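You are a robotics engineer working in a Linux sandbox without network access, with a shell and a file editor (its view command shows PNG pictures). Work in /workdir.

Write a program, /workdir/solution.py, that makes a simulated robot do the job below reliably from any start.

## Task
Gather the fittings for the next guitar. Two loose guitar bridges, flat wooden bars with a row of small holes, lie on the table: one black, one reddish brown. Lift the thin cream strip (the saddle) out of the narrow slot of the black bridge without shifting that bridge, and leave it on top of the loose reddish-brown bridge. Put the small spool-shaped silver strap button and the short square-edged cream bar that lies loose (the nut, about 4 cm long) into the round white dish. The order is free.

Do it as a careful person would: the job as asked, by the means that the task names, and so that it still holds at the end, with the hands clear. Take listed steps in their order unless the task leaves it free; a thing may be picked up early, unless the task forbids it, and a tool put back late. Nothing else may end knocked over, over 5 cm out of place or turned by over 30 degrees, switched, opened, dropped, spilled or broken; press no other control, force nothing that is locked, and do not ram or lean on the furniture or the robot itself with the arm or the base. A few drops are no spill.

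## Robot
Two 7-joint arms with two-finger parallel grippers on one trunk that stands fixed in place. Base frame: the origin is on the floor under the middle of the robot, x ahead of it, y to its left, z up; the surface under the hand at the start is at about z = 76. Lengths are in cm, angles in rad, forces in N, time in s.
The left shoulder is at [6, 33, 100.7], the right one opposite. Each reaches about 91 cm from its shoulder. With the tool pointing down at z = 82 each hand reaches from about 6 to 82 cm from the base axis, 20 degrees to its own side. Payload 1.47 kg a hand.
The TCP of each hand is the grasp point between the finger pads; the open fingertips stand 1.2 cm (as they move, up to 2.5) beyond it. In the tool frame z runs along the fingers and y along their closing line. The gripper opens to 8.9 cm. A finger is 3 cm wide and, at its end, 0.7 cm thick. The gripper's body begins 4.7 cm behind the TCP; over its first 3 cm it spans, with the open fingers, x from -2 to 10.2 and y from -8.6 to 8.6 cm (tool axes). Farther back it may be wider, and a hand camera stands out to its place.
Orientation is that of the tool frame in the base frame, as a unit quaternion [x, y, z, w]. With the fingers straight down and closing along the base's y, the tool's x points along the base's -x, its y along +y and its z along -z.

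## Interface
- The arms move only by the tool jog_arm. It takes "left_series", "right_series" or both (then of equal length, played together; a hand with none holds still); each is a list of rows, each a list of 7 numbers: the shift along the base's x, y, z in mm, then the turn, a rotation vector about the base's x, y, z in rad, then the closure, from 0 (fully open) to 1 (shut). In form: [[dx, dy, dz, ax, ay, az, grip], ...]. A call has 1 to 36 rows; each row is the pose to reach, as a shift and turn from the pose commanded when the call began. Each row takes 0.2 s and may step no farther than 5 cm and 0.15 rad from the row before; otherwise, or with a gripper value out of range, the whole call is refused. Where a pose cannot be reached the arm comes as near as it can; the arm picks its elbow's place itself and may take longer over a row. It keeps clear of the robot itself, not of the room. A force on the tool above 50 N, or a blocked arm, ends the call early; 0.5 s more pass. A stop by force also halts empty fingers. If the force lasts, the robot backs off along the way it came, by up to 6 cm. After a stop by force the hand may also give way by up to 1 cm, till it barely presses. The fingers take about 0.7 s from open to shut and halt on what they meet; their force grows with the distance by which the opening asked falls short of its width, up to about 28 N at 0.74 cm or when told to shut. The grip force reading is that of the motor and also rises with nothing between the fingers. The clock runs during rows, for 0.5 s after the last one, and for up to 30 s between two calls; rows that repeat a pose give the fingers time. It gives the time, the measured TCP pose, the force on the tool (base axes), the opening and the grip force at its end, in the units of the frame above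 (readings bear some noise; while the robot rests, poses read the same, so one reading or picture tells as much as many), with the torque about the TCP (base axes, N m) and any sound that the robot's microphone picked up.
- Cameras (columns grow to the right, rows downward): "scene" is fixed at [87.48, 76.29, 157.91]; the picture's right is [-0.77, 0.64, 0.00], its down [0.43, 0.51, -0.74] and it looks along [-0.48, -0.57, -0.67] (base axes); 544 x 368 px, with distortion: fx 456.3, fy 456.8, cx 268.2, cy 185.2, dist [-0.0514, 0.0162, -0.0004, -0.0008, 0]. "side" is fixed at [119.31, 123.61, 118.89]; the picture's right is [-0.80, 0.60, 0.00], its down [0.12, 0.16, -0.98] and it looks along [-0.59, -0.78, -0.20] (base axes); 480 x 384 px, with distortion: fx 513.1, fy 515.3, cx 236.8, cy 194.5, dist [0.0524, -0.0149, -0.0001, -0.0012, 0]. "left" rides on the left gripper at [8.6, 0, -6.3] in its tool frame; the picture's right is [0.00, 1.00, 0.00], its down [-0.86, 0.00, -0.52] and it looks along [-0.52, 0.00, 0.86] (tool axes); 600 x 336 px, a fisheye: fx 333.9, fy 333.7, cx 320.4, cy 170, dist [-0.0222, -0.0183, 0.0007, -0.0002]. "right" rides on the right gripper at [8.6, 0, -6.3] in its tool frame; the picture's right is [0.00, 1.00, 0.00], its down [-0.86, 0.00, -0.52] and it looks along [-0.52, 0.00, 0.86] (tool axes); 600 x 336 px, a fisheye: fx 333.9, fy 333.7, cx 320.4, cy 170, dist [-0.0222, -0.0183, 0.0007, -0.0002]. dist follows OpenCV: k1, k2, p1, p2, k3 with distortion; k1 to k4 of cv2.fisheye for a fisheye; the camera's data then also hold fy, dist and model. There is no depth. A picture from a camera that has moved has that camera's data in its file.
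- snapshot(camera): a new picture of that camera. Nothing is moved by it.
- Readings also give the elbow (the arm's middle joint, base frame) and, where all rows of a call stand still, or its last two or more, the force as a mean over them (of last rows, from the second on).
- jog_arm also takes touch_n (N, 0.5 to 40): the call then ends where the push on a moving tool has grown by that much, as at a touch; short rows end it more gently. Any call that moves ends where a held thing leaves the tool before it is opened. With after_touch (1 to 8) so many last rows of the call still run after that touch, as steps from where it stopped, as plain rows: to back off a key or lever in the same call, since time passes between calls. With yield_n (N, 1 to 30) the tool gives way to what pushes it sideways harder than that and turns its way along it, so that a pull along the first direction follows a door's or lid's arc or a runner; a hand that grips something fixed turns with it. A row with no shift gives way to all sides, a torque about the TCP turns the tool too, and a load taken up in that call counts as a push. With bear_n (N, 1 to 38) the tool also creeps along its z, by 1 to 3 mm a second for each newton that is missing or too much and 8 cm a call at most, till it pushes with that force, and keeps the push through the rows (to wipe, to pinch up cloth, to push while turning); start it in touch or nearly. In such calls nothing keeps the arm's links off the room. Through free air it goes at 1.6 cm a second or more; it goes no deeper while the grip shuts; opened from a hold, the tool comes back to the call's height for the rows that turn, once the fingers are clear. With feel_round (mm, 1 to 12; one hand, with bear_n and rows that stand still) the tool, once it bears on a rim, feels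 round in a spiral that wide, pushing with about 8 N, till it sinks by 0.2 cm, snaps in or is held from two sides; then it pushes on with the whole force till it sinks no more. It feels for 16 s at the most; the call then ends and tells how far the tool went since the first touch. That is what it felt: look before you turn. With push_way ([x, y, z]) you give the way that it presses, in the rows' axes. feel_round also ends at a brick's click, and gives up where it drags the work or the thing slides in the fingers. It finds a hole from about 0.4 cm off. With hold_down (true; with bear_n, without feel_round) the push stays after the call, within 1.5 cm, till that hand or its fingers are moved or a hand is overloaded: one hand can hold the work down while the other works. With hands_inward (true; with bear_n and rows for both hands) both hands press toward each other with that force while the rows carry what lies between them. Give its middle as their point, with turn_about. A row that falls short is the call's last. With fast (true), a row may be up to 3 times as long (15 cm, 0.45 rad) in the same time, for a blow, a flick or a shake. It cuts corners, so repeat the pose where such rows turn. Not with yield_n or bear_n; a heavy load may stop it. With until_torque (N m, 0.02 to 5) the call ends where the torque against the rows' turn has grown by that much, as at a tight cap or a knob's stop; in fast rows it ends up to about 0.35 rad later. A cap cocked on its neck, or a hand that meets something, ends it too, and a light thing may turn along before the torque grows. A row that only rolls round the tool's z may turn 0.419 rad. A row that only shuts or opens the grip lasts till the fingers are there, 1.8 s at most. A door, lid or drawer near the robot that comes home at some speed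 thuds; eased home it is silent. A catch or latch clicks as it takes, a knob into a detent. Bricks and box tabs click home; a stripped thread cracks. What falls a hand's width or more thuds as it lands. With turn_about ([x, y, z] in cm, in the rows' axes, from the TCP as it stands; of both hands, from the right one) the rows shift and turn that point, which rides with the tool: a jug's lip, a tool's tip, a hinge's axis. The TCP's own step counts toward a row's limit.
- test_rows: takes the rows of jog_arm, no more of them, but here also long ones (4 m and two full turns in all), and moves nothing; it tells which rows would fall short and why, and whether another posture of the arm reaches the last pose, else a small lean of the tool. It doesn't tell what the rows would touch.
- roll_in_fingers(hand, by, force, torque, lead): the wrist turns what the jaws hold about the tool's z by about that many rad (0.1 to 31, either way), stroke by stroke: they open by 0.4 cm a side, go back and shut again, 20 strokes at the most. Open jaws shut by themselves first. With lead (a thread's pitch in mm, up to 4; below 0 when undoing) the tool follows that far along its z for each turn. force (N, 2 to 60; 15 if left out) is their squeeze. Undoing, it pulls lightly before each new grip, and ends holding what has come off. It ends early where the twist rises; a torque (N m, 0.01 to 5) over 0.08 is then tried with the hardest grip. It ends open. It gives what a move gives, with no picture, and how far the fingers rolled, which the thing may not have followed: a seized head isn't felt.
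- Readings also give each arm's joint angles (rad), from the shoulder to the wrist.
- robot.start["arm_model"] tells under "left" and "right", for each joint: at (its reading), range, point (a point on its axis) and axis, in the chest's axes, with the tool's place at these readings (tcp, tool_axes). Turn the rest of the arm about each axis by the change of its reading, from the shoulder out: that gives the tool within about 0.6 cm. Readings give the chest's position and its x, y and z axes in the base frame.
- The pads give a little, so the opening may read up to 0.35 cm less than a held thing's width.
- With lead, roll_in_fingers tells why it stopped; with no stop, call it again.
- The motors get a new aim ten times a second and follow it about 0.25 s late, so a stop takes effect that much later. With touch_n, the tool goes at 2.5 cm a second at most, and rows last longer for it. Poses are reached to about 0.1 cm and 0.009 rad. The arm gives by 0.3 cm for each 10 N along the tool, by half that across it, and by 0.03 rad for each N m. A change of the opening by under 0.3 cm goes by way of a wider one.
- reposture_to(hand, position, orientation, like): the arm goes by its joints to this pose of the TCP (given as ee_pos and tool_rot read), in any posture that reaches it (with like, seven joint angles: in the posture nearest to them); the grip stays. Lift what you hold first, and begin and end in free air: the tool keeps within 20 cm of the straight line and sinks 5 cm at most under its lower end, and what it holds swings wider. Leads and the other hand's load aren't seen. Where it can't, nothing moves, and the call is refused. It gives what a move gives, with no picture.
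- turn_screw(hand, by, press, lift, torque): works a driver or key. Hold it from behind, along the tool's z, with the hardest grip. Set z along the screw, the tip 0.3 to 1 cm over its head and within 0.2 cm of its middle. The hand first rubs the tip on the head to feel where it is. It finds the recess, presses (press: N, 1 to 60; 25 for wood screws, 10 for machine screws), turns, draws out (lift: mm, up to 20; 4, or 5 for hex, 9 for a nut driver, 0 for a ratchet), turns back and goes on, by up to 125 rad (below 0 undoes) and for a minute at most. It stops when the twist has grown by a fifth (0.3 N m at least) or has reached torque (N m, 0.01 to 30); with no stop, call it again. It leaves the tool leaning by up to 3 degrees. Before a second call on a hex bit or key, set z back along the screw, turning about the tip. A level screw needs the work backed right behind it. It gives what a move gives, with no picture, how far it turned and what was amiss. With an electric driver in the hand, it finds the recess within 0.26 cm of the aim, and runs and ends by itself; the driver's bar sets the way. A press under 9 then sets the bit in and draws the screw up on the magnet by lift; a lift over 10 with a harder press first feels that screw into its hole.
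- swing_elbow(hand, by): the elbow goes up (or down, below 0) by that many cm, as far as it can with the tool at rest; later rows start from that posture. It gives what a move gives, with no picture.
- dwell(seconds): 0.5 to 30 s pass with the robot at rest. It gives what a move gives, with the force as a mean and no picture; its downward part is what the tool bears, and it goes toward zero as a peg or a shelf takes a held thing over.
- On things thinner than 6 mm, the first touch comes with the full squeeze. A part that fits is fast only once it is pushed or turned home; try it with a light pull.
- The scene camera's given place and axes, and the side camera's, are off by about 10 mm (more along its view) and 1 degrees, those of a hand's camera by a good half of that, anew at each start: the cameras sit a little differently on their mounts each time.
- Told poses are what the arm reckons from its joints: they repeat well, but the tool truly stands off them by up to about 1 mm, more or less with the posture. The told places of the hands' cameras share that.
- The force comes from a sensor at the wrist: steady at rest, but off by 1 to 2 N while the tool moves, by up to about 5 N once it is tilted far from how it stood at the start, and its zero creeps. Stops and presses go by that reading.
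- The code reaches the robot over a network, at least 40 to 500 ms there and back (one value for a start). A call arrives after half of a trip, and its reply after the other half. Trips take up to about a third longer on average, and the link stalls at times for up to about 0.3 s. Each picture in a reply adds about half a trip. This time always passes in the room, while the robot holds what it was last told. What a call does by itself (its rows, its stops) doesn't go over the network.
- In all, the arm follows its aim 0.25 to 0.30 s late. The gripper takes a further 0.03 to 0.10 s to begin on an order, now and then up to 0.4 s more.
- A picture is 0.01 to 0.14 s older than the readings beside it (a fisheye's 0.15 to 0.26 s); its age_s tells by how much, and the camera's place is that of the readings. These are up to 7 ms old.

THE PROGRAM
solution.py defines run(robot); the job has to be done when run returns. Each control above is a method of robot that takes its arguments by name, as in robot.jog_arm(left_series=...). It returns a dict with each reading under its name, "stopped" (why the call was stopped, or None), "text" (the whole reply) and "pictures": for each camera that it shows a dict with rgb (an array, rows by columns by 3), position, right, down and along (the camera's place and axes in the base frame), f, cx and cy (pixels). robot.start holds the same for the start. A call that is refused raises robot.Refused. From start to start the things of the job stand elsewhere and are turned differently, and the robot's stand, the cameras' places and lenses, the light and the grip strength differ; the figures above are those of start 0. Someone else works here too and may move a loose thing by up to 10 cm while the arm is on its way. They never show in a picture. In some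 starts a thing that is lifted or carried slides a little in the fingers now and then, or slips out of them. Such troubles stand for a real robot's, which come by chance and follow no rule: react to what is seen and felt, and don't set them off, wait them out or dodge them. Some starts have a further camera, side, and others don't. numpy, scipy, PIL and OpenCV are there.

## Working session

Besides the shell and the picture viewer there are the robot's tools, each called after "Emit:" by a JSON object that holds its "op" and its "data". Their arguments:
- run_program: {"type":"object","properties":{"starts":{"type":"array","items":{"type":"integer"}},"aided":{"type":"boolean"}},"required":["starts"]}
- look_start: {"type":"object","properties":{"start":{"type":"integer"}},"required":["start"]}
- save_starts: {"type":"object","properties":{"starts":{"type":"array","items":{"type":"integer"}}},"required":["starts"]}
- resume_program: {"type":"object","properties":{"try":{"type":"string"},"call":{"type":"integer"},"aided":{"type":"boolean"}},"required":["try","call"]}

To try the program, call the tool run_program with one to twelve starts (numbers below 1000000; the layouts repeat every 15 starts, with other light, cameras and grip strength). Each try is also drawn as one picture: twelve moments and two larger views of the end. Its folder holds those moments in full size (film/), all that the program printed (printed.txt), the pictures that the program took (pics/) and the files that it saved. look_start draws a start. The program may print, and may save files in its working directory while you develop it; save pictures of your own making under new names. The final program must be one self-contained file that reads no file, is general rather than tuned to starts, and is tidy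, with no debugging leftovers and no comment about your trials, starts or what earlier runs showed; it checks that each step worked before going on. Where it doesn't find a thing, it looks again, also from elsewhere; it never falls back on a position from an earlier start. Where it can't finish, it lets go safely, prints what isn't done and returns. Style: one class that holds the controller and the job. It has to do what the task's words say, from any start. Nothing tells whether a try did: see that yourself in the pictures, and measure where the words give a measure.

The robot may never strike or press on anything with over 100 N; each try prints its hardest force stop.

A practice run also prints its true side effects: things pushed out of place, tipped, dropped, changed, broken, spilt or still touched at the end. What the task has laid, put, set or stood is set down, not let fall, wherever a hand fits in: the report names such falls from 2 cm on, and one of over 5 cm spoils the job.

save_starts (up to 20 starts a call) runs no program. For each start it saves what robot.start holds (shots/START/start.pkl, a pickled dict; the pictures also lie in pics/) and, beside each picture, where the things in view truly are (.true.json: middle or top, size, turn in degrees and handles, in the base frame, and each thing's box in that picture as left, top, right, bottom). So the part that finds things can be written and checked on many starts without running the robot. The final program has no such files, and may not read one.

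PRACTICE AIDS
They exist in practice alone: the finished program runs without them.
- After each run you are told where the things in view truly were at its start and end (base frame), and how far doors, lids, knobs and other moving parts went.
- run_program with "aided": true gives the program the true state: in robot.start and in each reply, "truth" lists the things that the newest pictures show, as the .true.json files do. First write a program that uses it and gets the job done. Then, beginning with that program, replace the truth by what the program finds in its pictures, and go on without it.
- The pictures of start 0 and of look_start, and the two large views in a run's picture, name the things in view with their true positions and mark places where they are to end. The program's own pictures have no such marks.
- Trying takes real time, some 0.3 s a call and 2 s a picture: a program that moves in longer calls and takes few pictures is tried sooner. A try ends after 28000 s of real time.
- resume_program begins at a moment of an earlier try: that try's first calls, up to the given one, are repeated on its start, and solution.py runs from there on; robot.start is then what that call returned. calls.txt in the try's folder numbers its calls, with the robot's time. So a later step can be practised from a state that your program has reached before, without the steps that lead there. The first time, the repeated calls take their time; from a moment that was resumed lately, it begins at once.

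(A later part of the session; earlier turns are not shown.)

View /workdir/pics/m_scene0.png

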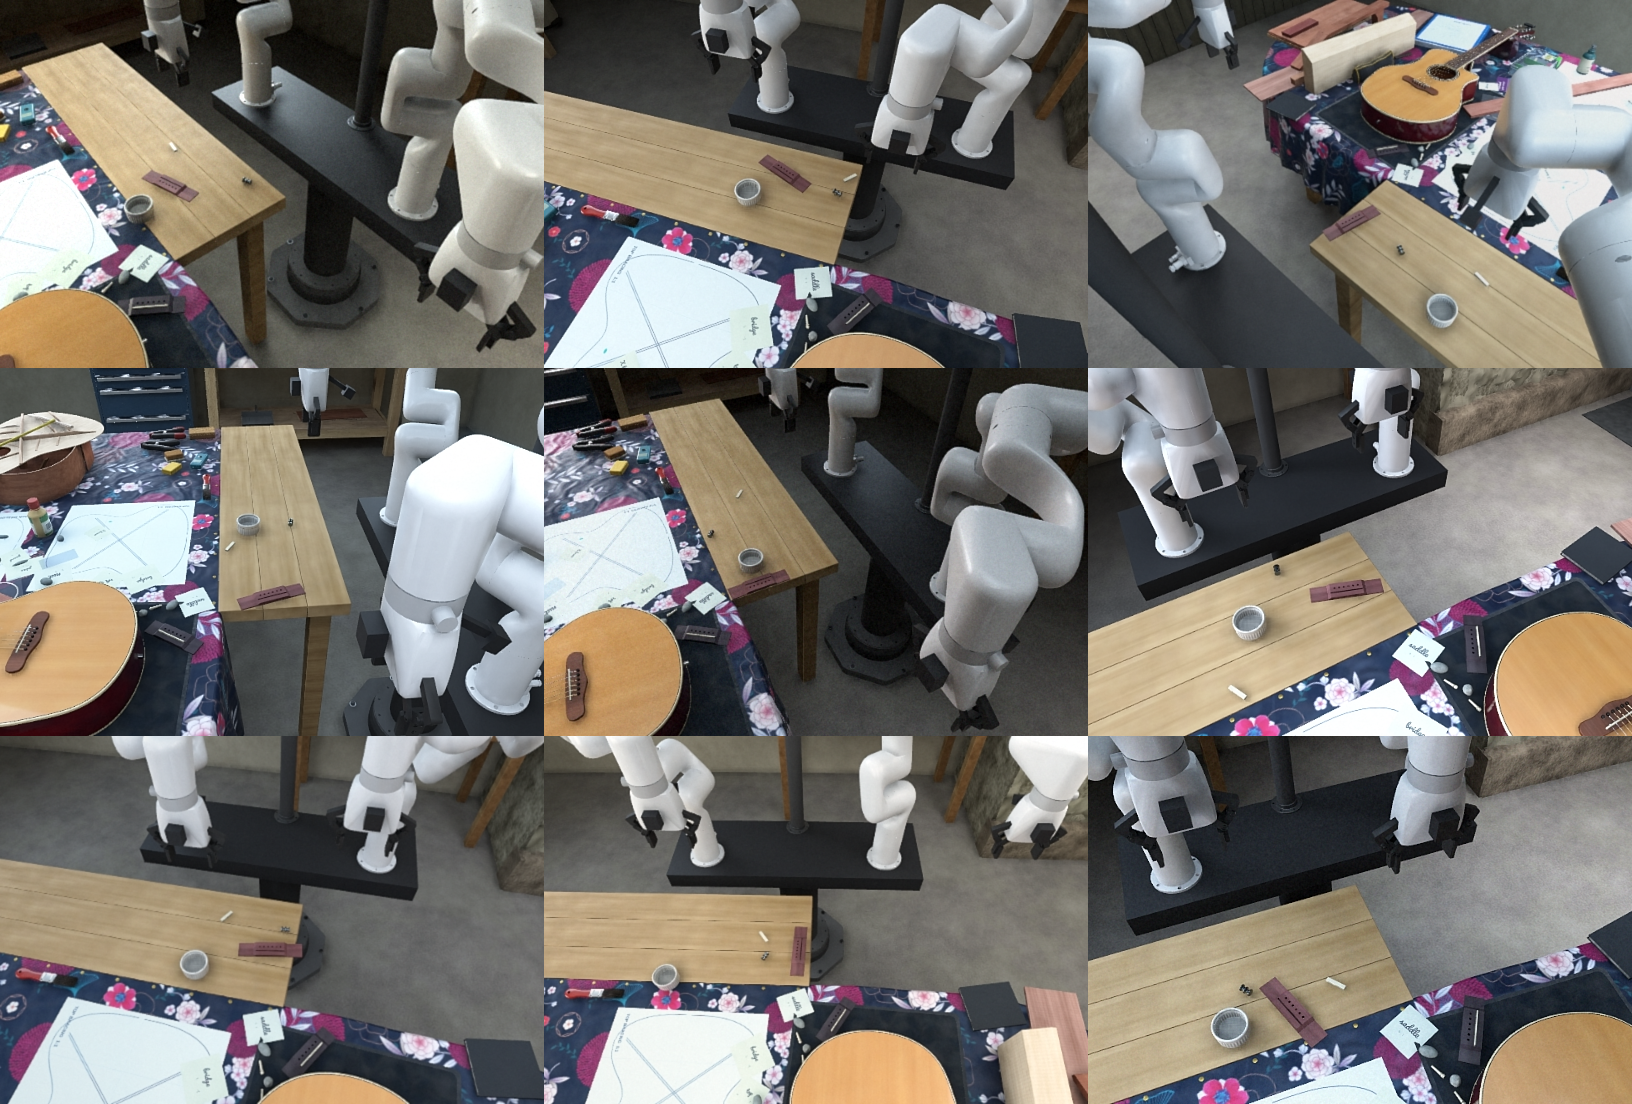

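View /workdir/pics/m_right0.png

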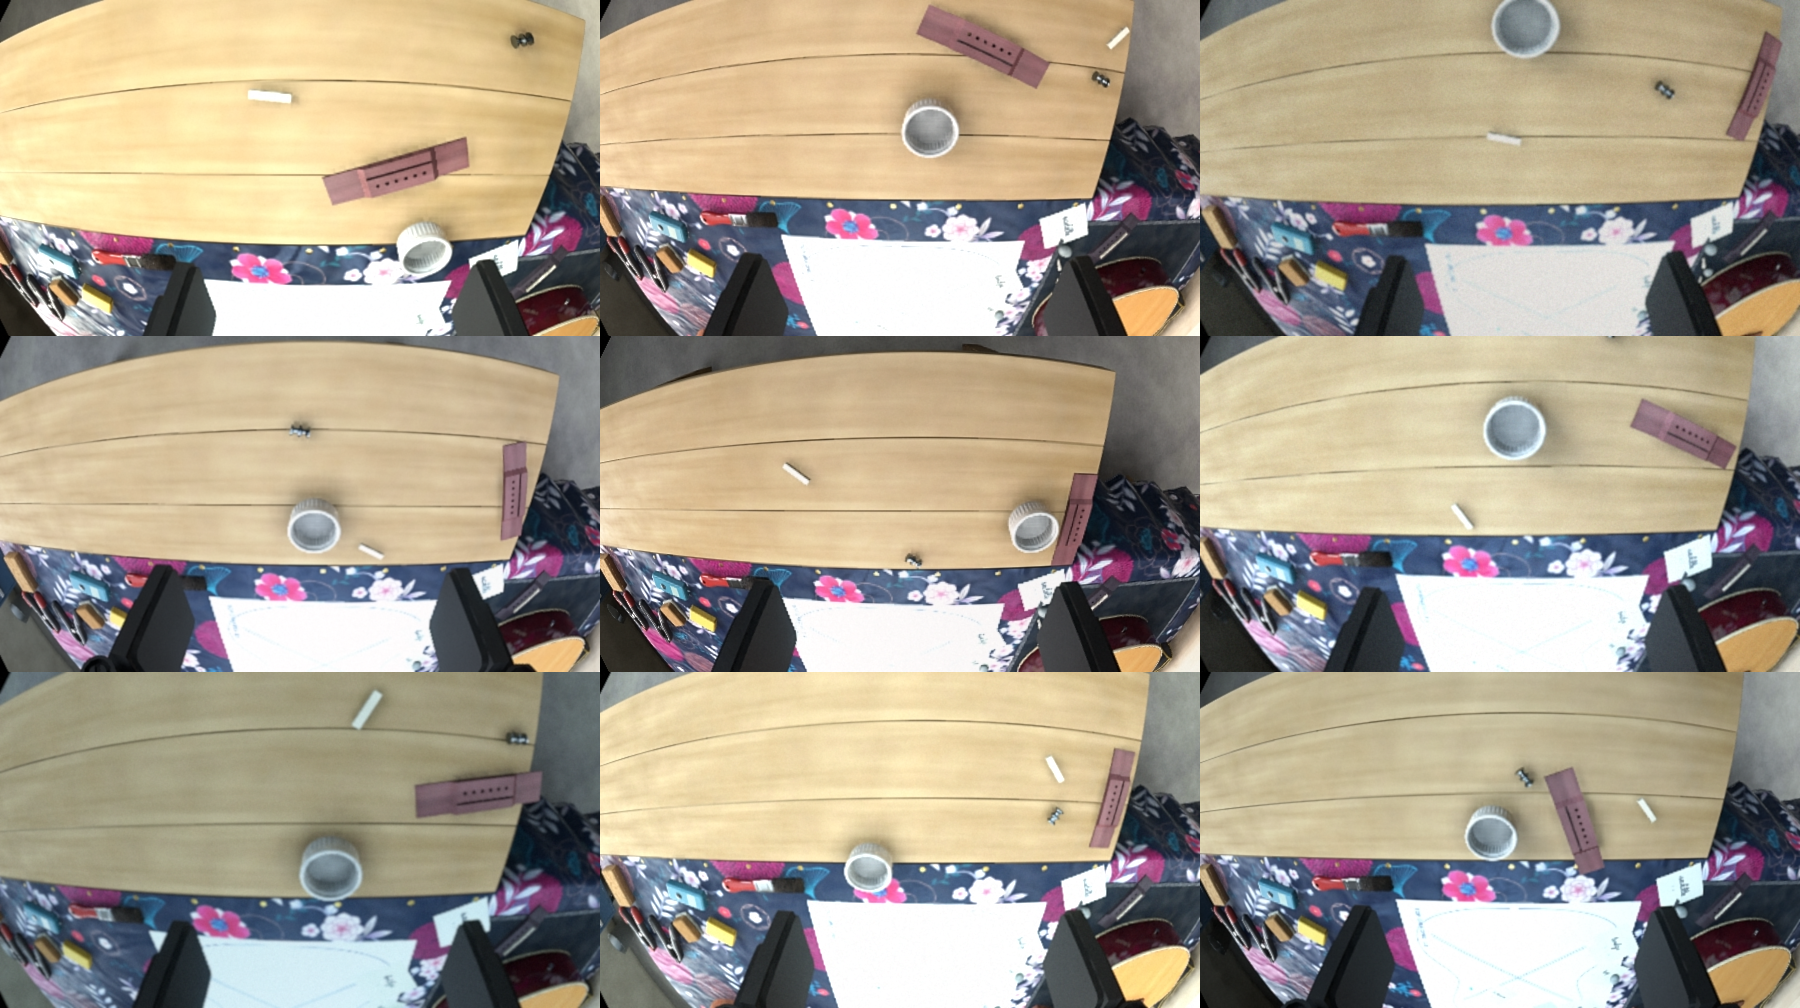

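```bash
mkdir -p /workdir/dev && cd /workdir && cat > dev/base.py <<'E'
import pickle, time
import numpy as np
from scipy.spatial.transform import Rotation as Rot

DOWN = np.diag([-1.0, 1.0, -1.0])
def rz(a): return Rot.from_rotvec([0,0,a]).as_matrix()
def down(yaw): return rz(yaw) @ DOWN

class B:
    def __init__(s, robot):
        s.r = robot; s.last = robot.start; s.grip = {'left':0.0,'right':0.0}; s.log=[]
    def pose(s,h):
        return np.array(s.last[h+'_ee_pos'],float), Rot.from_quat(s.last[h+'_tool_rot']).as_matrix()
    def rows(s,h,p,R,g,step=4.0,astep=0.13,rv=None):
        p0,R0=s.pose(h)
        d=np.array(p)-p0
        if rv is None: rv=Rot.from_matrix(R@R0.T).as_rotvec()
        n=int(max(1,np.ceil(np.linalg.norm(d)/step),np.ceil(np.linalg.norm(rv)/astep)))
        return [list(map(float,np.r_[d*10*k/n,rv*k/n,g])) for k in range(1,n+1)]
    def move(s,h,p,R=None,g=None,step=4.0,extra=0,**kw):
        if g is not None: s.grip[h]=g
        if R is None: R=s.pose(h)[1]
        rows=s.rows(h,p,R,s.grip[h],step)
        rows+= [rows[-1]]*extra
        t=time.time()
        s.last=s.r.jog_arm(**{h+'_series':rows},**kw)
        s.show(h,'move',time.time()-t)
        return s.last
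    def show(s,h,tag,dt=0):
        L=s.last
        print(tag,h,L['time_s'],L[h+'_ee_pos'],L[h+'_tool_rot'],'F',L[h+'_ft_force'],'w',L[h+'_width'],L[h+'_finger_force'],'q',L[h+'_joint angles'],L['stopped'],list(L.get('pictures',{})),round(dt,2))
    def snap(s,c,tag=''):
        t=time.time()
        r=s.r.snapshot(camera=c)
        s.log.append((tag,c,r))
        print('snap',tag,c,round(time.time()-t,2),list(r['pictures']))
        return r
    def truth(s,n):
        for t in s.r.start['truth']:
            if t['name']==n: return t
    def save(s,n='log.pkl'):
        pickle.dump(s.log,open(n,'wb'))
E
cat > dev/e1.py <<'E'
def run(robot):
    b=B(robot)
    print(robot.start.keys(), [a for a in dir(robot) if not a.startswith('_')])
    t=b.truth('bone saddle'); c=np.array(t['centre']); yaw=np.radians(t['yaw'])
    print(t)
    rows=b.rows('left',[c[0]-5,c[1],100],down(0),0)
    r=robot.test_rows(left_series=rows); print({k:v for k,v in r.items() if k!='pictures'})
    r=b.move('left',[c[0]-5,c[1],100],down(yaw))
    print(r['text']); print(r.keys())
    r=b.snap('left','a'); print(r['text']); print(r.keys())
    b.move('left',[c[0],c[1],92],down(yaw),g=0.5)
    b.snap('left','b')
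    b.move('left',[c[0],c[1],86],down(yaw),g=0.8)
    b.snap('left','c')
    b.snap('scene','c')
    b.move('left',[c[0],c[1],81.5],down(yaw),g=0.85,touch_n=3)
    b.snap('left','d')
    b.snap('scene','d')
    b.snap('side','d')
    r=b.move('left',[c[0],c[1],78],down(yaw),g=0.85,touch_n=2,step=0.2)
    print(r['text'])
    b.snap('left','e')
    b.save()
E
cat dev/base.py dev/e1.py > solution.py
```

```text
(no output)
```

Emit:
{"op": "run_program", "data": {"starts": [0], "aided": true}}

```text
start 0: the program ran to its end; ended at 22 s after 14 calls; force stops 0; side effects: bridge is still touched; picture: runs/002_start0/film.png
truly, at the start (base frame, cm): bone saddle middle [74.2, 20.3, 77.1], turned -33.0 degrees; rosewood bridge middle [52.4, -10.7, 76.4], turned 109.0 degrees; strap button middle [35.8, 1.4, 76.7], turned 110.0 degrees; glue dish middle [63.2, -6.0, 77.7], turned 69.0 degrees; bone nut middle [43.5, -24.6, 76.3], turned -98.0 degrees; ebony bridge middle [73.9, 19.7, 76.7], turned -33.0 degrees; notebook cover middle [69.0, 62.9, 77.0], turned to -0.0 degrees (shut 0.0, open 170.0); black notebook middle [69.0, 62.9, 76.5], turned 8.0 degrees
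truly, at the end (base frame, cm): bone saddle middle [74.2, 20.3, 77.1], turned -33.0 degrees; rosewood bridge middle [52.4, -10.7, 76.4], turned 109.0 degrees; strap button middle [35.8, 1.4, 76.7], turned 110.0 degrees; glue dish middle [63.2, -6.0, 77.7], turned 69.0 degrees; bone nut middle [43.5, -24.6, 76.3], turned -98.0 degrees; ebony bridge middle [73.9, 19.7, 76.7], turned -33.0 degrees; pebble middle [75.1, 9.7, 76.9], turned 50.0 degrees; bridge pin middle [79.0, 9.7, 76.6], turned 25.0 degrees; paper note middle [69.8, 8.3, 76.2], its own corners [[67.8, 2.9, 76.0], [74.9, 5.8, 76.1], [71.7, 13.6, 76.3], [64.6, 10.8, 76.0]], 100% lying open; bridge pin middle [84.8, 11.2, 76.6], turned 12.0 degrees; paper note middle [84.0, -2.0, 76.1], its own corners [[81.9, -8.2, 76.0], [90.3, -3.7, 76.1], [86.1, 4.2, 76.0], [77.7, -0.2, 76.1]], 100% lying open; work mat middle [101.2, 28.8, 76.1], turned -4.0 degrees; pebble middle [94.8, 0.6, 76.8], turned 10.0 degrees; paper note middle [93.4, -1.7, 76.1], its own corners [[95.0, -6.9, 76.0], [98.5, -0.2, 76.0], [91.8, 3.4, 76.0], [88.3, -3.3, 76.0]], 100% lying open; pebble middle [109.1, -2.1, 76.8], turned -15.0 degrees; paper note middle [108.4, -5.2, 76.1], its own corners [[105.4, -10.8, 76.0], [114.3, -7.5, 76.1], [111.4, 0.5, 76.0], [102.5, -2.8, 76.1]], 100% lying open
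truly, parts that move: notebook cover turns from 0 (shut) to 170 (open) degrees: -0 at the start, -0 to -0 on the way, -0 at the end
ion: [0.0, -0.0, 100.69]
chest axes: [[1.0, 0.0, 0.0], [0.0, 1.0, 0.0], [0.0, 0.0, 1.0]]
dict_keys(['stopped', 'text', 'time_s', 'left_ee_pos', 'left_tool_rot', 'left_ft_force', 'left_torque', 'left_width', 'left_finger_force', 'left_joint angles', 'left_elbow', 'right_ee_pos', 'right_tool_rot', 'right_ft_force', 'right_torque', 'right_width', 'right_finger_force', 'right_joint angles', 'right_elbow', "left joints allow a turn about the tool's z of", 'chest position', 'chest axes', 'truth', 'pictures'])
snap a left 1.98 ['left']
taken
dict_keys(['stopped', 'text', 'taken', 'truth', 'pictures'])
move left 7.8 [74.24, 20.25, 92.1] [0.285, 0.959, 0.0, 0.001] F [0.1, 0.0, -0.1] w 4.46 0.0 q [0.084, 0.955, 0.246, 0.756, -0.201, 1.445, 2.819] None [] 1.78
snap b left 1.91 ['left']
move left 10.8 [74.14, 20.28, 85.86] [0.285, 0.959, -0.001, 0.001] F [-0.1, -0.1, 0.0] w 1.76 0.1 q [0.066, 0.951, 0.234, 0.944, -0.197, 1.265, 2.829] None [] 1.59
snap c left 2.28 ['left']
snap c scene 1.21 ['scene']
move left 15.0 [74.2, 20.23, 81.48] [0.285, 0.959, -0.001, 0.0] F [0.4, 0.2, 0.1] w 1.3 0.1 q [0.07, 0.991, 0.22, 0.997, -0.197, 1.173, 2.833] None [] 2.11
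snap d left 1.86 ['left']
snap d scene 1.14 ['scene']
snap d side 0.98 ['side']
move left 20.6 [74.24, 20.29, 79.61] [0.285, 0.959, -0.001, 0.001] F [0.3, 0.0, 0.4] w 1.3 0.0 q [0.049, 1.019, 0.253, 1.005, -0.236, 1.14, 2.848] stopped in row 12 (left hand): the force on the tool changed by as much as was asked; the commanded pose now lies on the row's line, as far along as the tool got [] 3.29
time_s: 20.6
left_ee_pos: [74.24, 20.29, 79.61]
left_tool_rot: [0.285, 0.959, -0.001, 0.001]
left_ft_force: [0.3, 0.0, 0.4]
left_torque: [-0.01, 0.03, 0.01]
left_width: 1.3
left_finger_force: 0.0
left_joint angles: [0.049, 1.019, 0.253, 1.005, -0.236, 1.14, 2.848]
left_elbow: [33.49, 30.3, 111.69]
right_ee_pos: [42.12, -19.18, 101.94]
right_tool_rot: [0.0, 1.0, 0.0, 0.0]
right_ft_force: [-0.2, 0.1, 0.0]
right_torque: [-0.01, -0.03, 0.0]
right_width: 8.89
right_finger_force: 0.0
right_joint angles: [1.41, -0.515, -0.86, 2.187, -0.396, 1.328, -2.423]
right_elbow: [8.11, -44.98, 127.91]
left joints allow a turn about the tool's z of: [6.109, -0.349]
chest position: [0.0, -0.0, 100.69]
chest axes: [[1.0, 0.0, 0.0], [0.0, 1.0, 0.0], [0.0, 0.0, 1.0]]
stopped in row 12 (left hand): the force on the tool changed by as much as was asked; the commanded pose now lies on the row's line, as far along as the tool got
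snap e left 2.42 ['left']
```

```bash
cd /workdir; R=runs/002_start0; ls $R $R/pics; head -c 2500 $R/printed.txt; cat $R/calls.txt | cut -c1-150
cat > dev/mont.py <<'E'
import sys
from PIL import Image
def mont(files,out,cols=3,scale=1.0):
    ims=[Image.open(f).convert('RGB') for f in files]
    w=int(max(i.width for i in ims)*scale);h=int(max(i.height for i in ims)*scale)
    M=Image.new('RGB',(w*cols,h*((len(ims)+cols-1)//cols)))
    for k,i in enumerate(ims): M.paste(i.resize((int(i.width*scale),int(i.height*scale)),Image.LANCZOS),((k%cols)*w,(k//cols)*h))
    M.save(out)
if __name__=='__main__':
    mont(sys.argv[4:],sys.argv[1],int(sys.argv[2]),float(sys.argv[3]))
E
python3 dev/mont.py pics/m.png 3 1 $R/pics/*.png
```

```text
runs/002_start0:
calls.txt
film
film.png
log.pkl
pics
printed.txt
solution.py

runs/002_start0/pics:
000_left.json
000_left.png
000_right.json
000_right.png
000_scene.json
000_scene.png
000_side.json
000_side.png
003_left.json
003_left.png
006_left.json
006_left.png
009_left.json
009_left.png
010_scene.json
010_scene.png
012_left.json
012_left.png
013_scene.json
013_scene.png
014_side.json
014_side.png
016_left.json
016_left.png
dict_keys(['stopped', 'text', 'time_s', 'left_ee_pos', 'left_tool_rot', 'left_ft_force', 'left_torque', 'left_width', 'left_finger_force', 'left_joint angles', 'left_elbow', 'right_ee_pos', 'right_tool_rot', 'right_ft_force', 'right_torque', 'right_width', 'right_finger_force', 'right_joint angles', 'right_elbow', 'chest position', 'chest axes', 'truth', 'pictures', 'arm_model']) ['Refused', 'start']
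{'name': 'bone saddle', 'centre': [74.2, 20.3, 77.1], 'size': [7.2, 0.3, 0.9], 'yaw': -33.0, 'tilt': 0, 'foot_top_z': [76.6, 77.5]}
{'stopped': None, 'text': 'every row is in reach', 'every row is in reach': '', 'truth': [{'name': 'bone saddle', 'centre': [74.2, 20.3, 77.1], 'size': [7.2, 0.3, 0.9], 'yaw': -33.0, 'tilt': 0, 'foot_top_z': [76.6, 77.5]}, {'name': 'rosewood bridge', 'centre': [52.4, -10.7, 76.4], 'size': [17.0, 4.0, 0.9], 'yaw': 109.0, 'tilt': 0, 'foot_top_z': [76.0, 76.9]}, {'name': 'strap button', 'centre': [35.8, 1.4, 76.7], 'size': [2.3, 1.5, 1.5], 'yaw': 110.0, 'tilt': 0, 'foot_top_z': [76.0, 77.5]}, {'name': 'glue dish', 'centre': [63.2, -6.0, 77.7], 'size': [7.0, 6.8, 3.5], 'yaw': 69.0, 'tilt': 0, 'foot_top_z': [76.0, 79.5]}, {'name': 'bone nut', 'centre': [43.5, -24.6, 76.3], 'size': [4.3, 0.9, 0.6], 'yaw': -98.0, 'tilt': 0, 'foot_top_z': [76.0, 76.6]}, {'name': 'ebony bridge', 'centre': [73.9, 19.7, 76.7], 'size': [14.0, 4.0, 0.9], 'yaw': -33.0, 'tilt': 0, 'foot_top_z': [76.2, 77.1]}, {'name': 'notebook cover', 'centre': [69.0, 62.9, 77.0], 'handles': [[62.8, 62.0, 77.0]], 'moves': 'turns', 'axis': [-0.14, 0.99, 0.0], 'pivot': [75.2, 63.8, 77.0], 'now': -0.0, 'shut_open': [0.0, 170.0]}, {'name': 'black notebook', 'centre': [69.0, 62.9, 76.5], 'size': [12.5, 15.0, 0.9], 'yaw': 8.0, 'tilt': 0, 'foot_top_z': [76.0, 76.9]}]}
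move left 4.7 [69.23, 20.4, 100.06] [0.284, 0.959, 0.001, -0.002] F [0.1, 0.0, 0.0] w 8.89 0.0 q [0.031, 0.674, 0.293, 1.016, -0.183, 1.478, 2.845] None [] 2.85
time_s: 4.7
left_ee_pos: [69.23, 20.4, 100.06]
left_tool_rot: [0.284, 0.959, 0.001, -0.002]
left_ft_force: [0.1, 0.0, 0.0]
left_torque: [0.01, 0.02, 0.01]
left_width: 8.89
left_finger_force: 0.0
left_joint angles: [0.031, 0.674, 0.293, 1.016, -0.183, 1.478, 2.845]
left_elbow: [28.19, 30.82, 120.5]
right_ee_pos: [42.12, -19.17, 101.95]
right_tool_rot: [0.0, 1.0, 0.0, 0.0]
right_ft_force: [-0.2, 0.0, 0.0]
right_torque: [0.0, -0.02, 0.0]
right_width: 8.89
right_finger_force: 0.0
right_joint angles: [1.41, -0.517, -0.86, 2.185, -0.396, 1.328, -2.423]
right_elbow: [8.1 0.3 s test_rows
2 4.7 s jog_arm
3 5.2 s snapshot
4 7.8 s jog_arm
5 8.3 s snapshot
6 10.8 s jog_arm
7 11.3 s snapshot
8 12.1 s snapshot
9 15.0 s jog_arm
10 15.5 s snapshot
11 16.3 s snapshot
12 17.0 s snapshot
13 20.6 s jog_arm
14 21.1 s snapshot
```

View /workdir/pics/m.png

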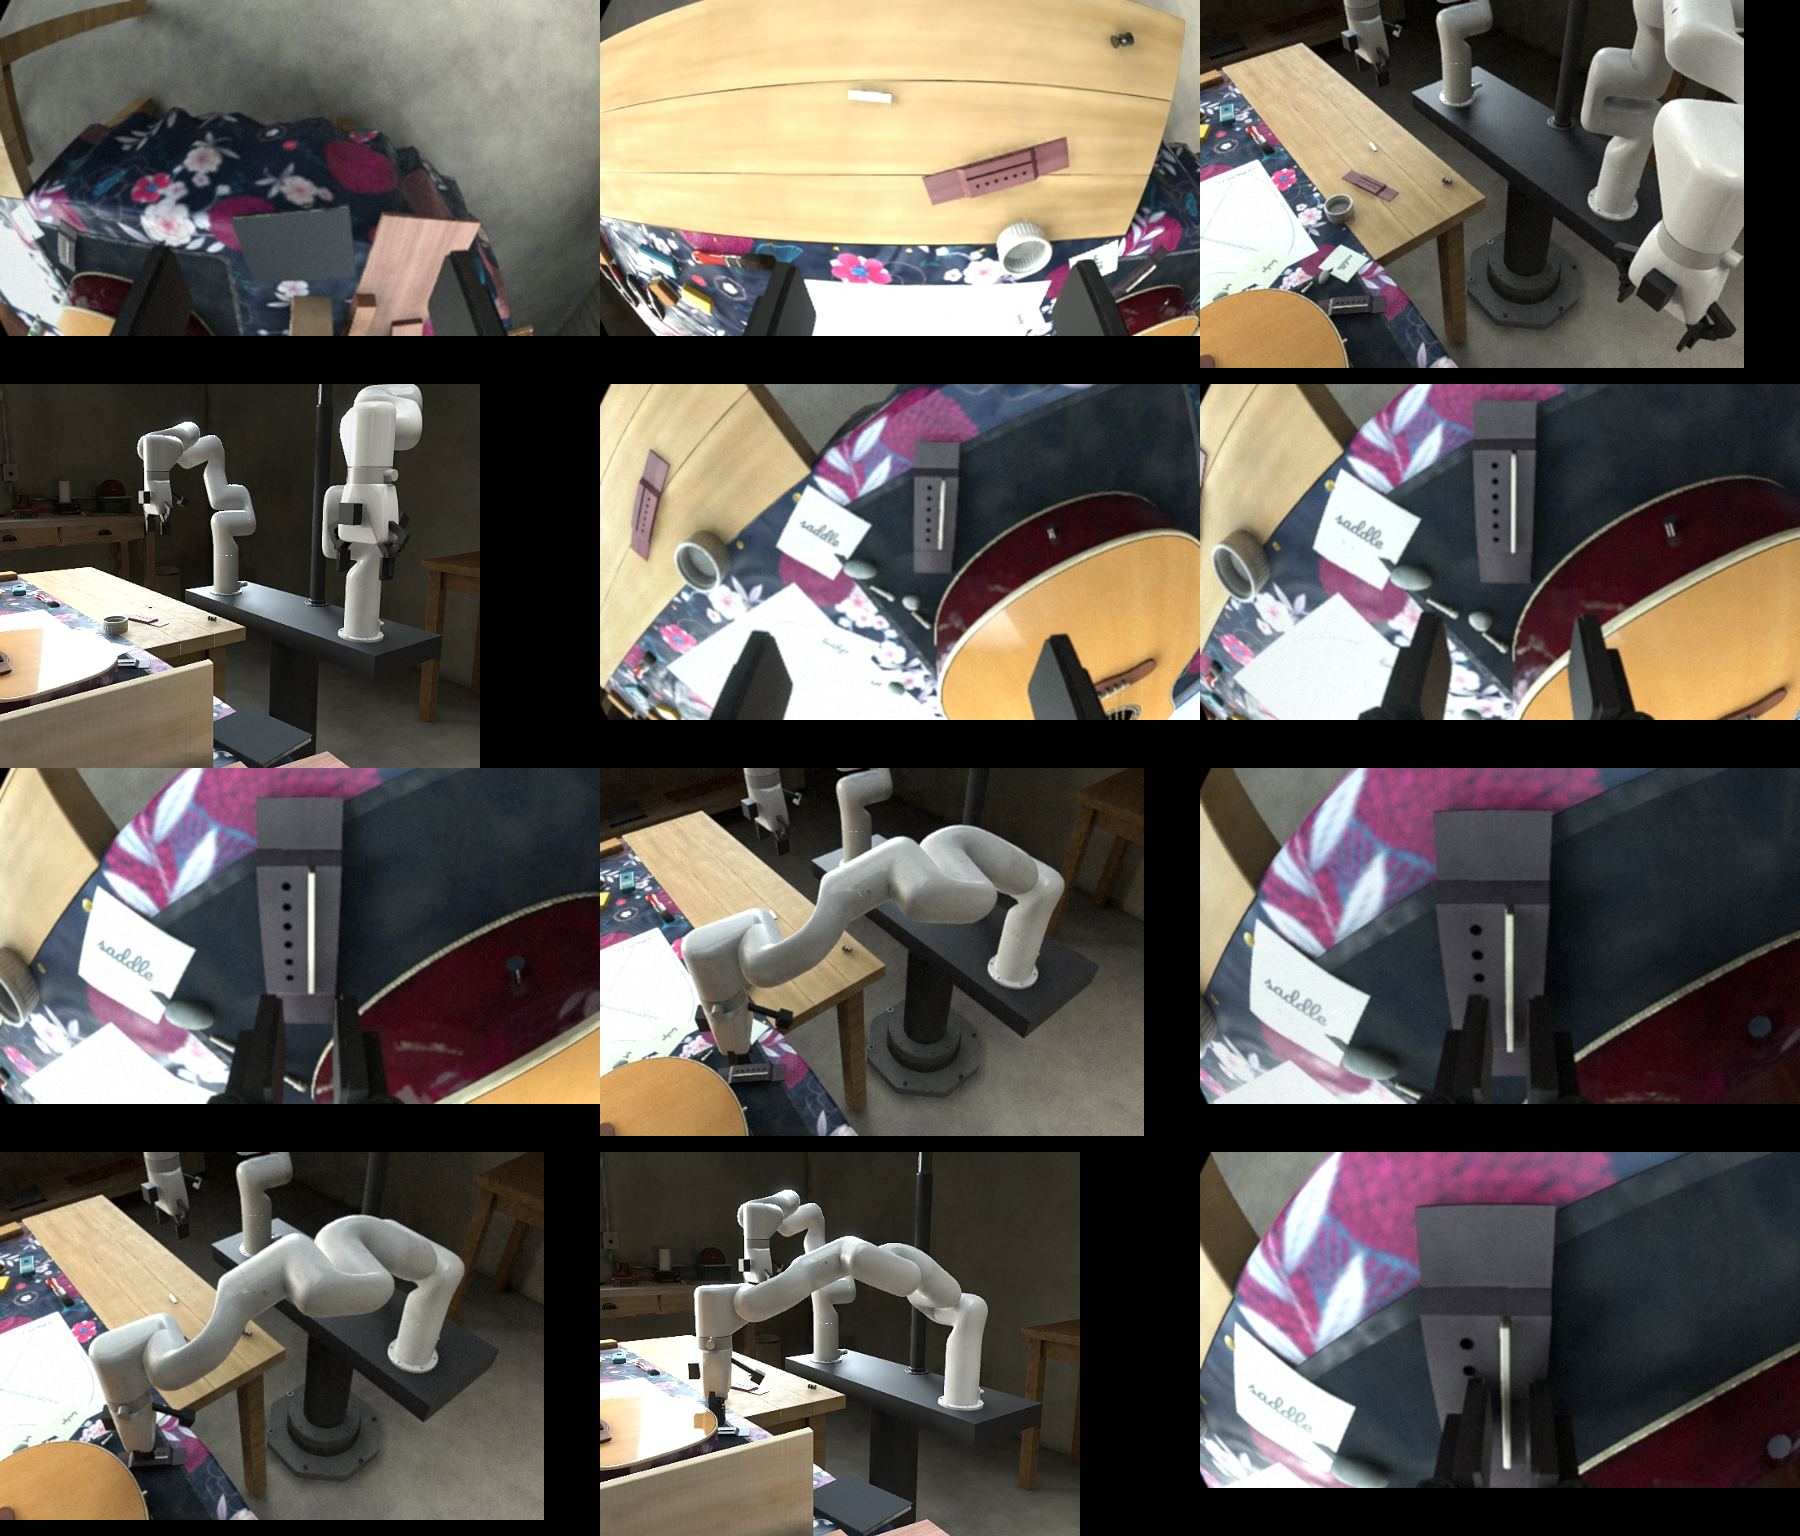

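```bash
cd /workdir && python3 - <<'E'
import pickle
for s in range(20):
    d=pickle.load(open(f'shots/{s}/start.pkl','rb'))
    print(s,d['left_ee_pos'][:2],d['left_joint angles'],d['right_joint angles'], d['pictures']['left']['f'],d['pictures']['left']['rgb'].shape,d['pictures']['left']['cx'],d['pictures']['right']['cx'])
E
cat > dev/e2.py <<'E'
def run(robot):
    b=B(robot)
    t=b.truth('bone saddle'); c=np.array(t['centre']); yaw=np.radians(t['yaw'])
    b.move('left',[c[0]-5,c[1],100],down(yaw),g=0.85)
    b.last=robot.dwell(seconds=0.5); b.show('left','dwell')
    b.move('left',[c[0],c[1],81.5],down(yaw),g=0.85)
    b.last=robot.dwell(seconds=0.5); b.show('left','dwell')
    b.move('left',[c[0],c[1],81.5],down(yaw),g=0.85)
    b.move('left',[c[0],c[1],81.5],down(yaw),g=0.85)
    b.move('left',[c[0],c[1],79],down(yaw),g=0.85,touch_n=1.5,step=0.1)
    p,R=b.pose('left')
    b.move('left',p+[0,0,0.04],down(yaw))
    b.snap('left','pre')
    b.move('left',b.pose('left')[0],down(yaw),g=1.0)
    b.snap('left','shut')
    for k in range(3):
        b.move('left',b.pose('left')[0]+[0,0,0.25],down(yaw),step=0.1,extra=2)
    b.snap('left','lift')
    b.move('left',b.pose('left')[0]+[0,0,3],down(yaw),step=0.5)
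    b.snap('left','lift')
    t=b.truth('rosewood bridge'); c=np.array(t['centre']); yaw=np.radians(t['yaw']-180)
    b.move('right',[35,-45,105],down(-1.0),g=0.7)
    b.move('left',[66,5,86],down(-0.9),step=2)
    b.move('left',[c[0],c[1],84],down(yaw),step=2)
    b.snap('left','above')
    b.move('left',[c[0],c[1],81],down(yaw),step=1)
    b.move('left',[c[0],c[1],79],down(yaw),touch_n=1.5,step=0.1)
    b.snap('left','down')
    b.move('left',b.pose('left')[0],down(yaw),g=0.85)
    b.move('left',b.pose('left')[0]+[0,0,5],down(yaw),step=1)
    b.snap('left','after')
    b.move('left',[50,10,100],down(-1.0))
    b.move('left',[45,45,105],down(-0.5))
    d=np.array(b.truth('glue dish')['centre'])
    for n,yw,g in (('bone nut',-98,0.7),('strap button',-70,0.65)):
        c=np.array(b.truth(n)['centre']); yaw=np.radians(yw)
        b.move('right',[c[0],c[1],88],down(yaw),g=g)
        b.snap('right',n)
        b.move('right',[c[0],c[1],81],down(yaw),g=g)
        b.snap('right',n)
        b.move('right',[c[0],c[1],78],down(yaw),touch_n=1.5,step=0.15)
        b.move('right',b.pose('right')[0]+[0,0,0.2],down(yaw))
        b.move('right',b.pose('right')[0],down(yaw),g=1.0)
        b.move('right',b.pose('right')[0]+[0,0,5],down(yaw),step=1)
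        b.snap('right',n)
        b.move('right',[d[0],d[1],84],down(-1.3),step=2)
        b.snap('right',n)
        b.move('right',[d[0],d[1],78],down(-1.3),touch_n=1.5,step=0.25)
        w=b.last['right_width']
        b.move('right',b.pose('right')[0],down(-1.3),g=1-(w+0.7)/8.9)
        b.snap('right',n)
        b.move('right',b.pose('right')[0]+[0,0,8],down(-1.3),step=1)
        b.snap('right',n)
    b.save()
E
cat dev/base.py dev/e2.py > solution.py
```

```text
0 [46.21, 65.3] [-0.614, 0.127, -0.068, 1.716, 0.01, 1.299, 2.457] [1.41, -0.517, -0.86, 2.185, -0.396, 1.328, -2.423] 333.9 (336, 600, 3) 320.4 320.4
1 [45.34, 9.31] [0.501, -0.068, 0.04, 1.916, 0.002, 1.293, -2.601] [1.312, -0.801, -0.682, 2.073, -0.475, 1.724, -2.421] 333.9 (336, 600, 3) 320.4 320.4
2 [38.68, 56.18] [-0.852, -0.267, 0.201, 1.963, 0.052, 1.442, 2.477] [1.312, -0.721, -0.731, 2.143, -0.457, 1.578, -2.426] 333.9 (336, 600, 3) 320.4 320.4
3 [40.16, 53.92] [-0.529, -0.265, -0.017, 2.002, -0.003, 1.403, 2.595] [1.278, -0.789, -0.698, 2.154, -0.475, 1.635, -2.431] 333.9 (336, 600, 3) 320.4 320.4
4 [45.31, 66.48] [-0.459, 0.131, -0.267, 1.632, 0.035, 1.382, 2.412] [1.019, -0.428, -0.358, 2.053, -0.147, 1.492, -2.438] 333.9 (336, 600, 3) 320.4 320.4
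5 [38.27, 8.36] [0.735, -0.232, -0.072, 1.859, -0.016, 1.515, -2.473] [1.323, -0.709, -0.726, 2.101, -0.447, 1.604, -2.428] 333.9 (336, 600, 3) 320.4 320.4
6 [39.68, 23.88] [1.454, -0.75, -0.791, 2.089, -0.51, 1.621, -2.353] [0.922, -0.168, -0.408, 2.026, -0.07, 1.269, -2.604] 333.9 (336, 600, 3) 320.4 320.4
7 [38.1, 56.97] [-0.606, -0.26, -0.03, 1.934, -0.007, 1.466, 2.506] [1.306, -0.731, -0.688, 2.044, -0.443, 1.689, -2.44] 333.9 (336, 600, 3) 320.4 320.4
8 [49.74, 8.99] [0.197, 0.073, 0.319, 1.642, -0.024, 1.429, -2.621] [1.335, -0.695, -0.714, 2.033, -0.433, 1.658, -2.435] 333.9 (336, 600, 3) 320.4 320.4
9 [48.82, 61.81] [-0.106, 0.147, -0.525, 1.707, 0.075, 1.307, 2.496] [1.117, -0.644, -0.86, 2.199, -0.478, 1.417, -2.693] 333.9 (336, 600, 3) 320.4 320.4
10 [41.04, 52.39] [-1.292, -0.332, 0.642, 1.899, 0.197, 1.515, 2.452] [1.306, -0.735, -0.721, 2.14, -0.463, 1.593, -2.429] 333.9 (336, 600, 3) 320.4 320.4
11 [40.27, 53.67] [-1.326, -0.351, 0.658, 2.035, 0.215, 1.395, 2.403] [1.955, -0.705, -1.529, 1.716, -0.709, 1.489, -2.632] 333.9 (336, 600, 3) 320.4 320.4
12 [46.04, 4.8] [0.497, 0.049, 0.12, 1.593, -0.007, 1.499, -2.522] [-1.14, -0.377, 0.838, 2.152, 0.291, 1.262, 2.712] 333.9 (336, 600, 3) 320.4 320.4
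13 [45.69, 65.92] [-0.431, 0.15, -0.295, 1.478, 0.045, 1.52, 2.416] [1.438, -0.426, -0.86, 2.087, -0.326, 1.353, -2.445] 333.9 (336, 600, 3) 320.4 320.4
14 [51.26, 8.48] [0.119, 0.14, 0.415, 1.559, -0.058, 1.456, -2.604] [1.26, -0.791, -0.719, 2.231, -0.489, 1.562, -2.428] 333.9 (336, 600, 3) 320.4 320.4
15 [46.22, 65.4] [-0.456, 0.131, -0.239, 1.705, 0.031, 1.309, 2.44] [1.115, -0.527, -0.438, 2.096, -0.215, 1.531, -2.403] 333.9 (336, 600, 3) 320.4 320.4
16 [39.48, 55.04] [-0.559, -0.265, -0.019, 2.028, -0.005, 1.377, 2.566] [1.36, -0.642, -0.808, 2.204, -0.454, 1.429, -2.41] 333.9 (336, 600, 3) 320.4 320.4
17 [43.88, 14.79] [0.703, -0.206, -0.23, 2.035, -0.049, 1.307, -2.651] [1.26, -0.785, -0.716, 2.227, -0.487, 1.566, -2.429] 333.9 (336, 600, 3) 320.4 320.4
18 [40.12, 53.97] [-0.527, -0.265, -0.019, 1.993, -0.005, 1.414, 2.595] [1.098, -0.649, -0.798, 2.21, -0.452, 1.433, -2.662] 333.9 (336, 600, 3) 320.4 320.4
19 [41.86, 19.76] [0.66, -0.335, -0.251, 2.016, -0.082, 1.452, -2.709] [1.108, -0.529, -0.438, 2.119, -0.218, 1.513, -2.402] 333.9 (336, 600, 3) 320.4 320.4
```

Emit:
{"op": "run_program", "data": {"starts": [0], "aided": true}}

```text
start 0: the program ran to its end; ended at 120 s after 61 calls; force stops 0; side effects: none; picture: runs/003_start0/film.png
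truly, at the start (base frame, cm): bone saddle middle [74.2, 20.3, 77.1], turned -33.0 degrees; rosewood bridge middle [52.4, -10.7, 76.4], turned 109.0 degrees; strap button middle [35.8, 1.4, 76.7], turned 110.0 degrees; glue dish middle [63.2, -6.0, 77.7], turned 69.0 degrees; bone nut middle [43.5, -24.6, 76.3], turned -98.0 degrees; ebony bridge middle [73.9, 19.7, 76.7], turned -33.0 degrees; notebook cover middle [69.0, 62.9, 77.0], turned to -0.0 degrees (shut 0.0, open 170.0); black notebook middle [69.0, 62.9, 76.5], turned 8.0 degrees
truly, at the end (base frame, cm): bone saddle middle [52.4, -10.7, 77.3], turned -71.0 degrees; rosewood bridge middle [52.4, -10.7, 76.4], turned 109.0 degrees; strap button middle [63.4, -6.0, 78.1], turned 105.0 degrees; glue dish middle [63.2, -6.0, 77.7], turned 69.0 degrees; bone nut middle [63.1, -6.1, 77.1], turned -74.0 degrees; ebony bridge middle [73.9, 19.8, 76.7], turned -33.0 degrees; paper note middle [69.8, 8.3, 76.2], its own corners [[67.8, 2.9, 76.0], [74.9, 5.8, 76.1], [71.7, 13.6, 76.3], [64.6, 10.8, 76.0]], 100% lying open; pebble middle [75.1, 9.7, 76.9], turned 50.0 degrees; paper note middle [84.0, -2.0, 76.1], its own corners [[81.9, -8.2, 76.0], [90.3, -3.7, 76.1], [86.1, 4.2, 76.0], [77.7, -0.2, 76.1]], 100% lying open; bridge pin middle [79.0, 9.7, 76.6], turned 25.0 degrees; pebble middle [81.8, 11.9, 76.9], turned 0.0 degrees; bridge pin middle [84.8, 11.2, 76.6], turned 12.0 degrees; paper note middle [93.4, -1.7, 76.1], its own corners [[95.0, -6.9, 76.0], [98.5, -0.2, 76.0], [91.8, 3.4, 76.0], [88.3, -3.3, 76.0]], 100% lying open; pebble middle [94.8, 0.6, 76.8], turned 10.0 degrees; top bracing plan middle [92.9, -20.2, 76.0], its own corners [[72.1, -41.3, 76.0], [113.1, -41.8, 76.0], [113.7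, 0.8, 76.0], [72.6, 1.3, 76.0]], 100% lying open; notebook cover middle [69.0, 62.9, 77.0], turned to -0.0 degrees (shut 0.0, open 170.0)
truly, parts that move: notebook cover turns from 0 (shut) to 170 (open) degrees: -0 at the start, -0 to -0 on the way, -0 at the end
 0.1 q [0.764, 0.794, -0.436, 1.47, 0.384, 0.96, -1.625] None [] 3.31
snap bone nut right 2.16 ['right']
move right 88.0 [63.24, -5.97, 87.52] [0.606, 0.795, 0.002, 0.002] F [-0.1, -0.2, -0.5] w 1.51 0.1 q [0.77, 0.686, -0.457, 1.407, 0.314, 1.117, -1.574] None [] 3.15
snap bone nut right 3.19 ['right']
move right 91.4 [35.8, 1.38, 87.99] [0.574, 0.819, 0.0, 0.003] F [0.1, -0.4, -0.2] w 3.13 0.1 q [1.237, 0.07, -0.382, 2.232, 0.028, 0.846, -1.08] None [] 3.23
snap strap button right 2.46 ['right']
move right 93.6 [35.81, 1.43, 80.98] [0.575, 0.818, -0.004, -0.003] F [-0.1, -0.4, 0.4] w 3.13 0.1 q [1.267, 0.229, -0.412, 2.278, 0.157, 0.668, -1.176] None [] 1.83
snap strap button right 2.64 ['right']
move right 99.0 [35.8, 1.39, 78.47] [0.573, 0.82, -0.001, -0.003] F [-0.5, -0.3, 0.2] w 3.1 0.1 q [1.244, 0.286, -0.382, 2.293, 0.199, 0.593, -1.211] stopped in row 19 (right hand): the force on the tool changed by as much as was asked; the commanded pose now lies on the row's line, as far along as the tool got [] 5.14
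move right 100.2 [35.76, 1.39, 78.72] [0.573, 0.82, 0.003, 0.002] F [0.2, -0.5, 0.1] w 3.13 0.1 q [1.253, 0.276, -0.387, 2.304, 0.183, 0.583, -1.196] None [] 1.91
move right 102.0 [35.76, 1.39, 78.69] [0.573, 0.82, -0.001, 0.001] F [-0.3, -0.1, -0.3] w 1.48 28.5 q [1.251, 0.281, -0.387, 2.295, 0.182, 0.595, -1.196] None [] 1.97
move right 104.0 [35.75, 1.37, 83.67] [0.573, 0.82, -0.002, 0.002] F [-0.7, -0.5, -0.4] w 1.48 28.1 q [1.264, 0.161, -0.408, 2.272, 0.091, 0.728, -1.129] None [] 2.35
snap strap button right 2.04 ['right']
move right 108.7 [63.14, -5.96, 83.98] [0.607, 0.795, 0.001, -0.003] F [-0.2, -0.1, -0.2] w 1.48 27.8 q [0.761, 0.726, -0.44, 1.442, 0.339, 1.049, -1.588] None [] 6.04
snap strap button right 2.23 ['right']
move right 114.0 [63.24, -6.01, 80.07] [0.607, 0.794, 0.001, -0.001] F [0.1, 0.3, 0.7] w 1.48 27.1 q [0.745, 0.782, -0.412, 1.464, 0.354, 0.969, -1.597] stopped in row 17 (right hand): the force on the tool changed by as much as was asked; the commanded pose now lies on the row's line, as far along as the tool got [] 7.1
move right 115.7 [63.23, -6.0, 80.07] [0.604, 0.797, 0.001, -0.002] F [0.0, 0.1, 0.2] w 2.16 0.0 q [0.744, 0.78, -0.408, 1.464, 0.353, 0.969, -1.606] None [] 3.14
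snap strap button right 2.07 ['right']
move right 119.1 [63.24, -6.06, 88.06] [0.604, 0.797, 0.0, 0.002] F [0.1, -0.1, -0.3] w 2.16 0.1 q [0.747, 0.674, -0.426, 1.401, 0.284, 1.126, -1.564] None [] 2.91
snap strap button right 1.95 ['right']
```

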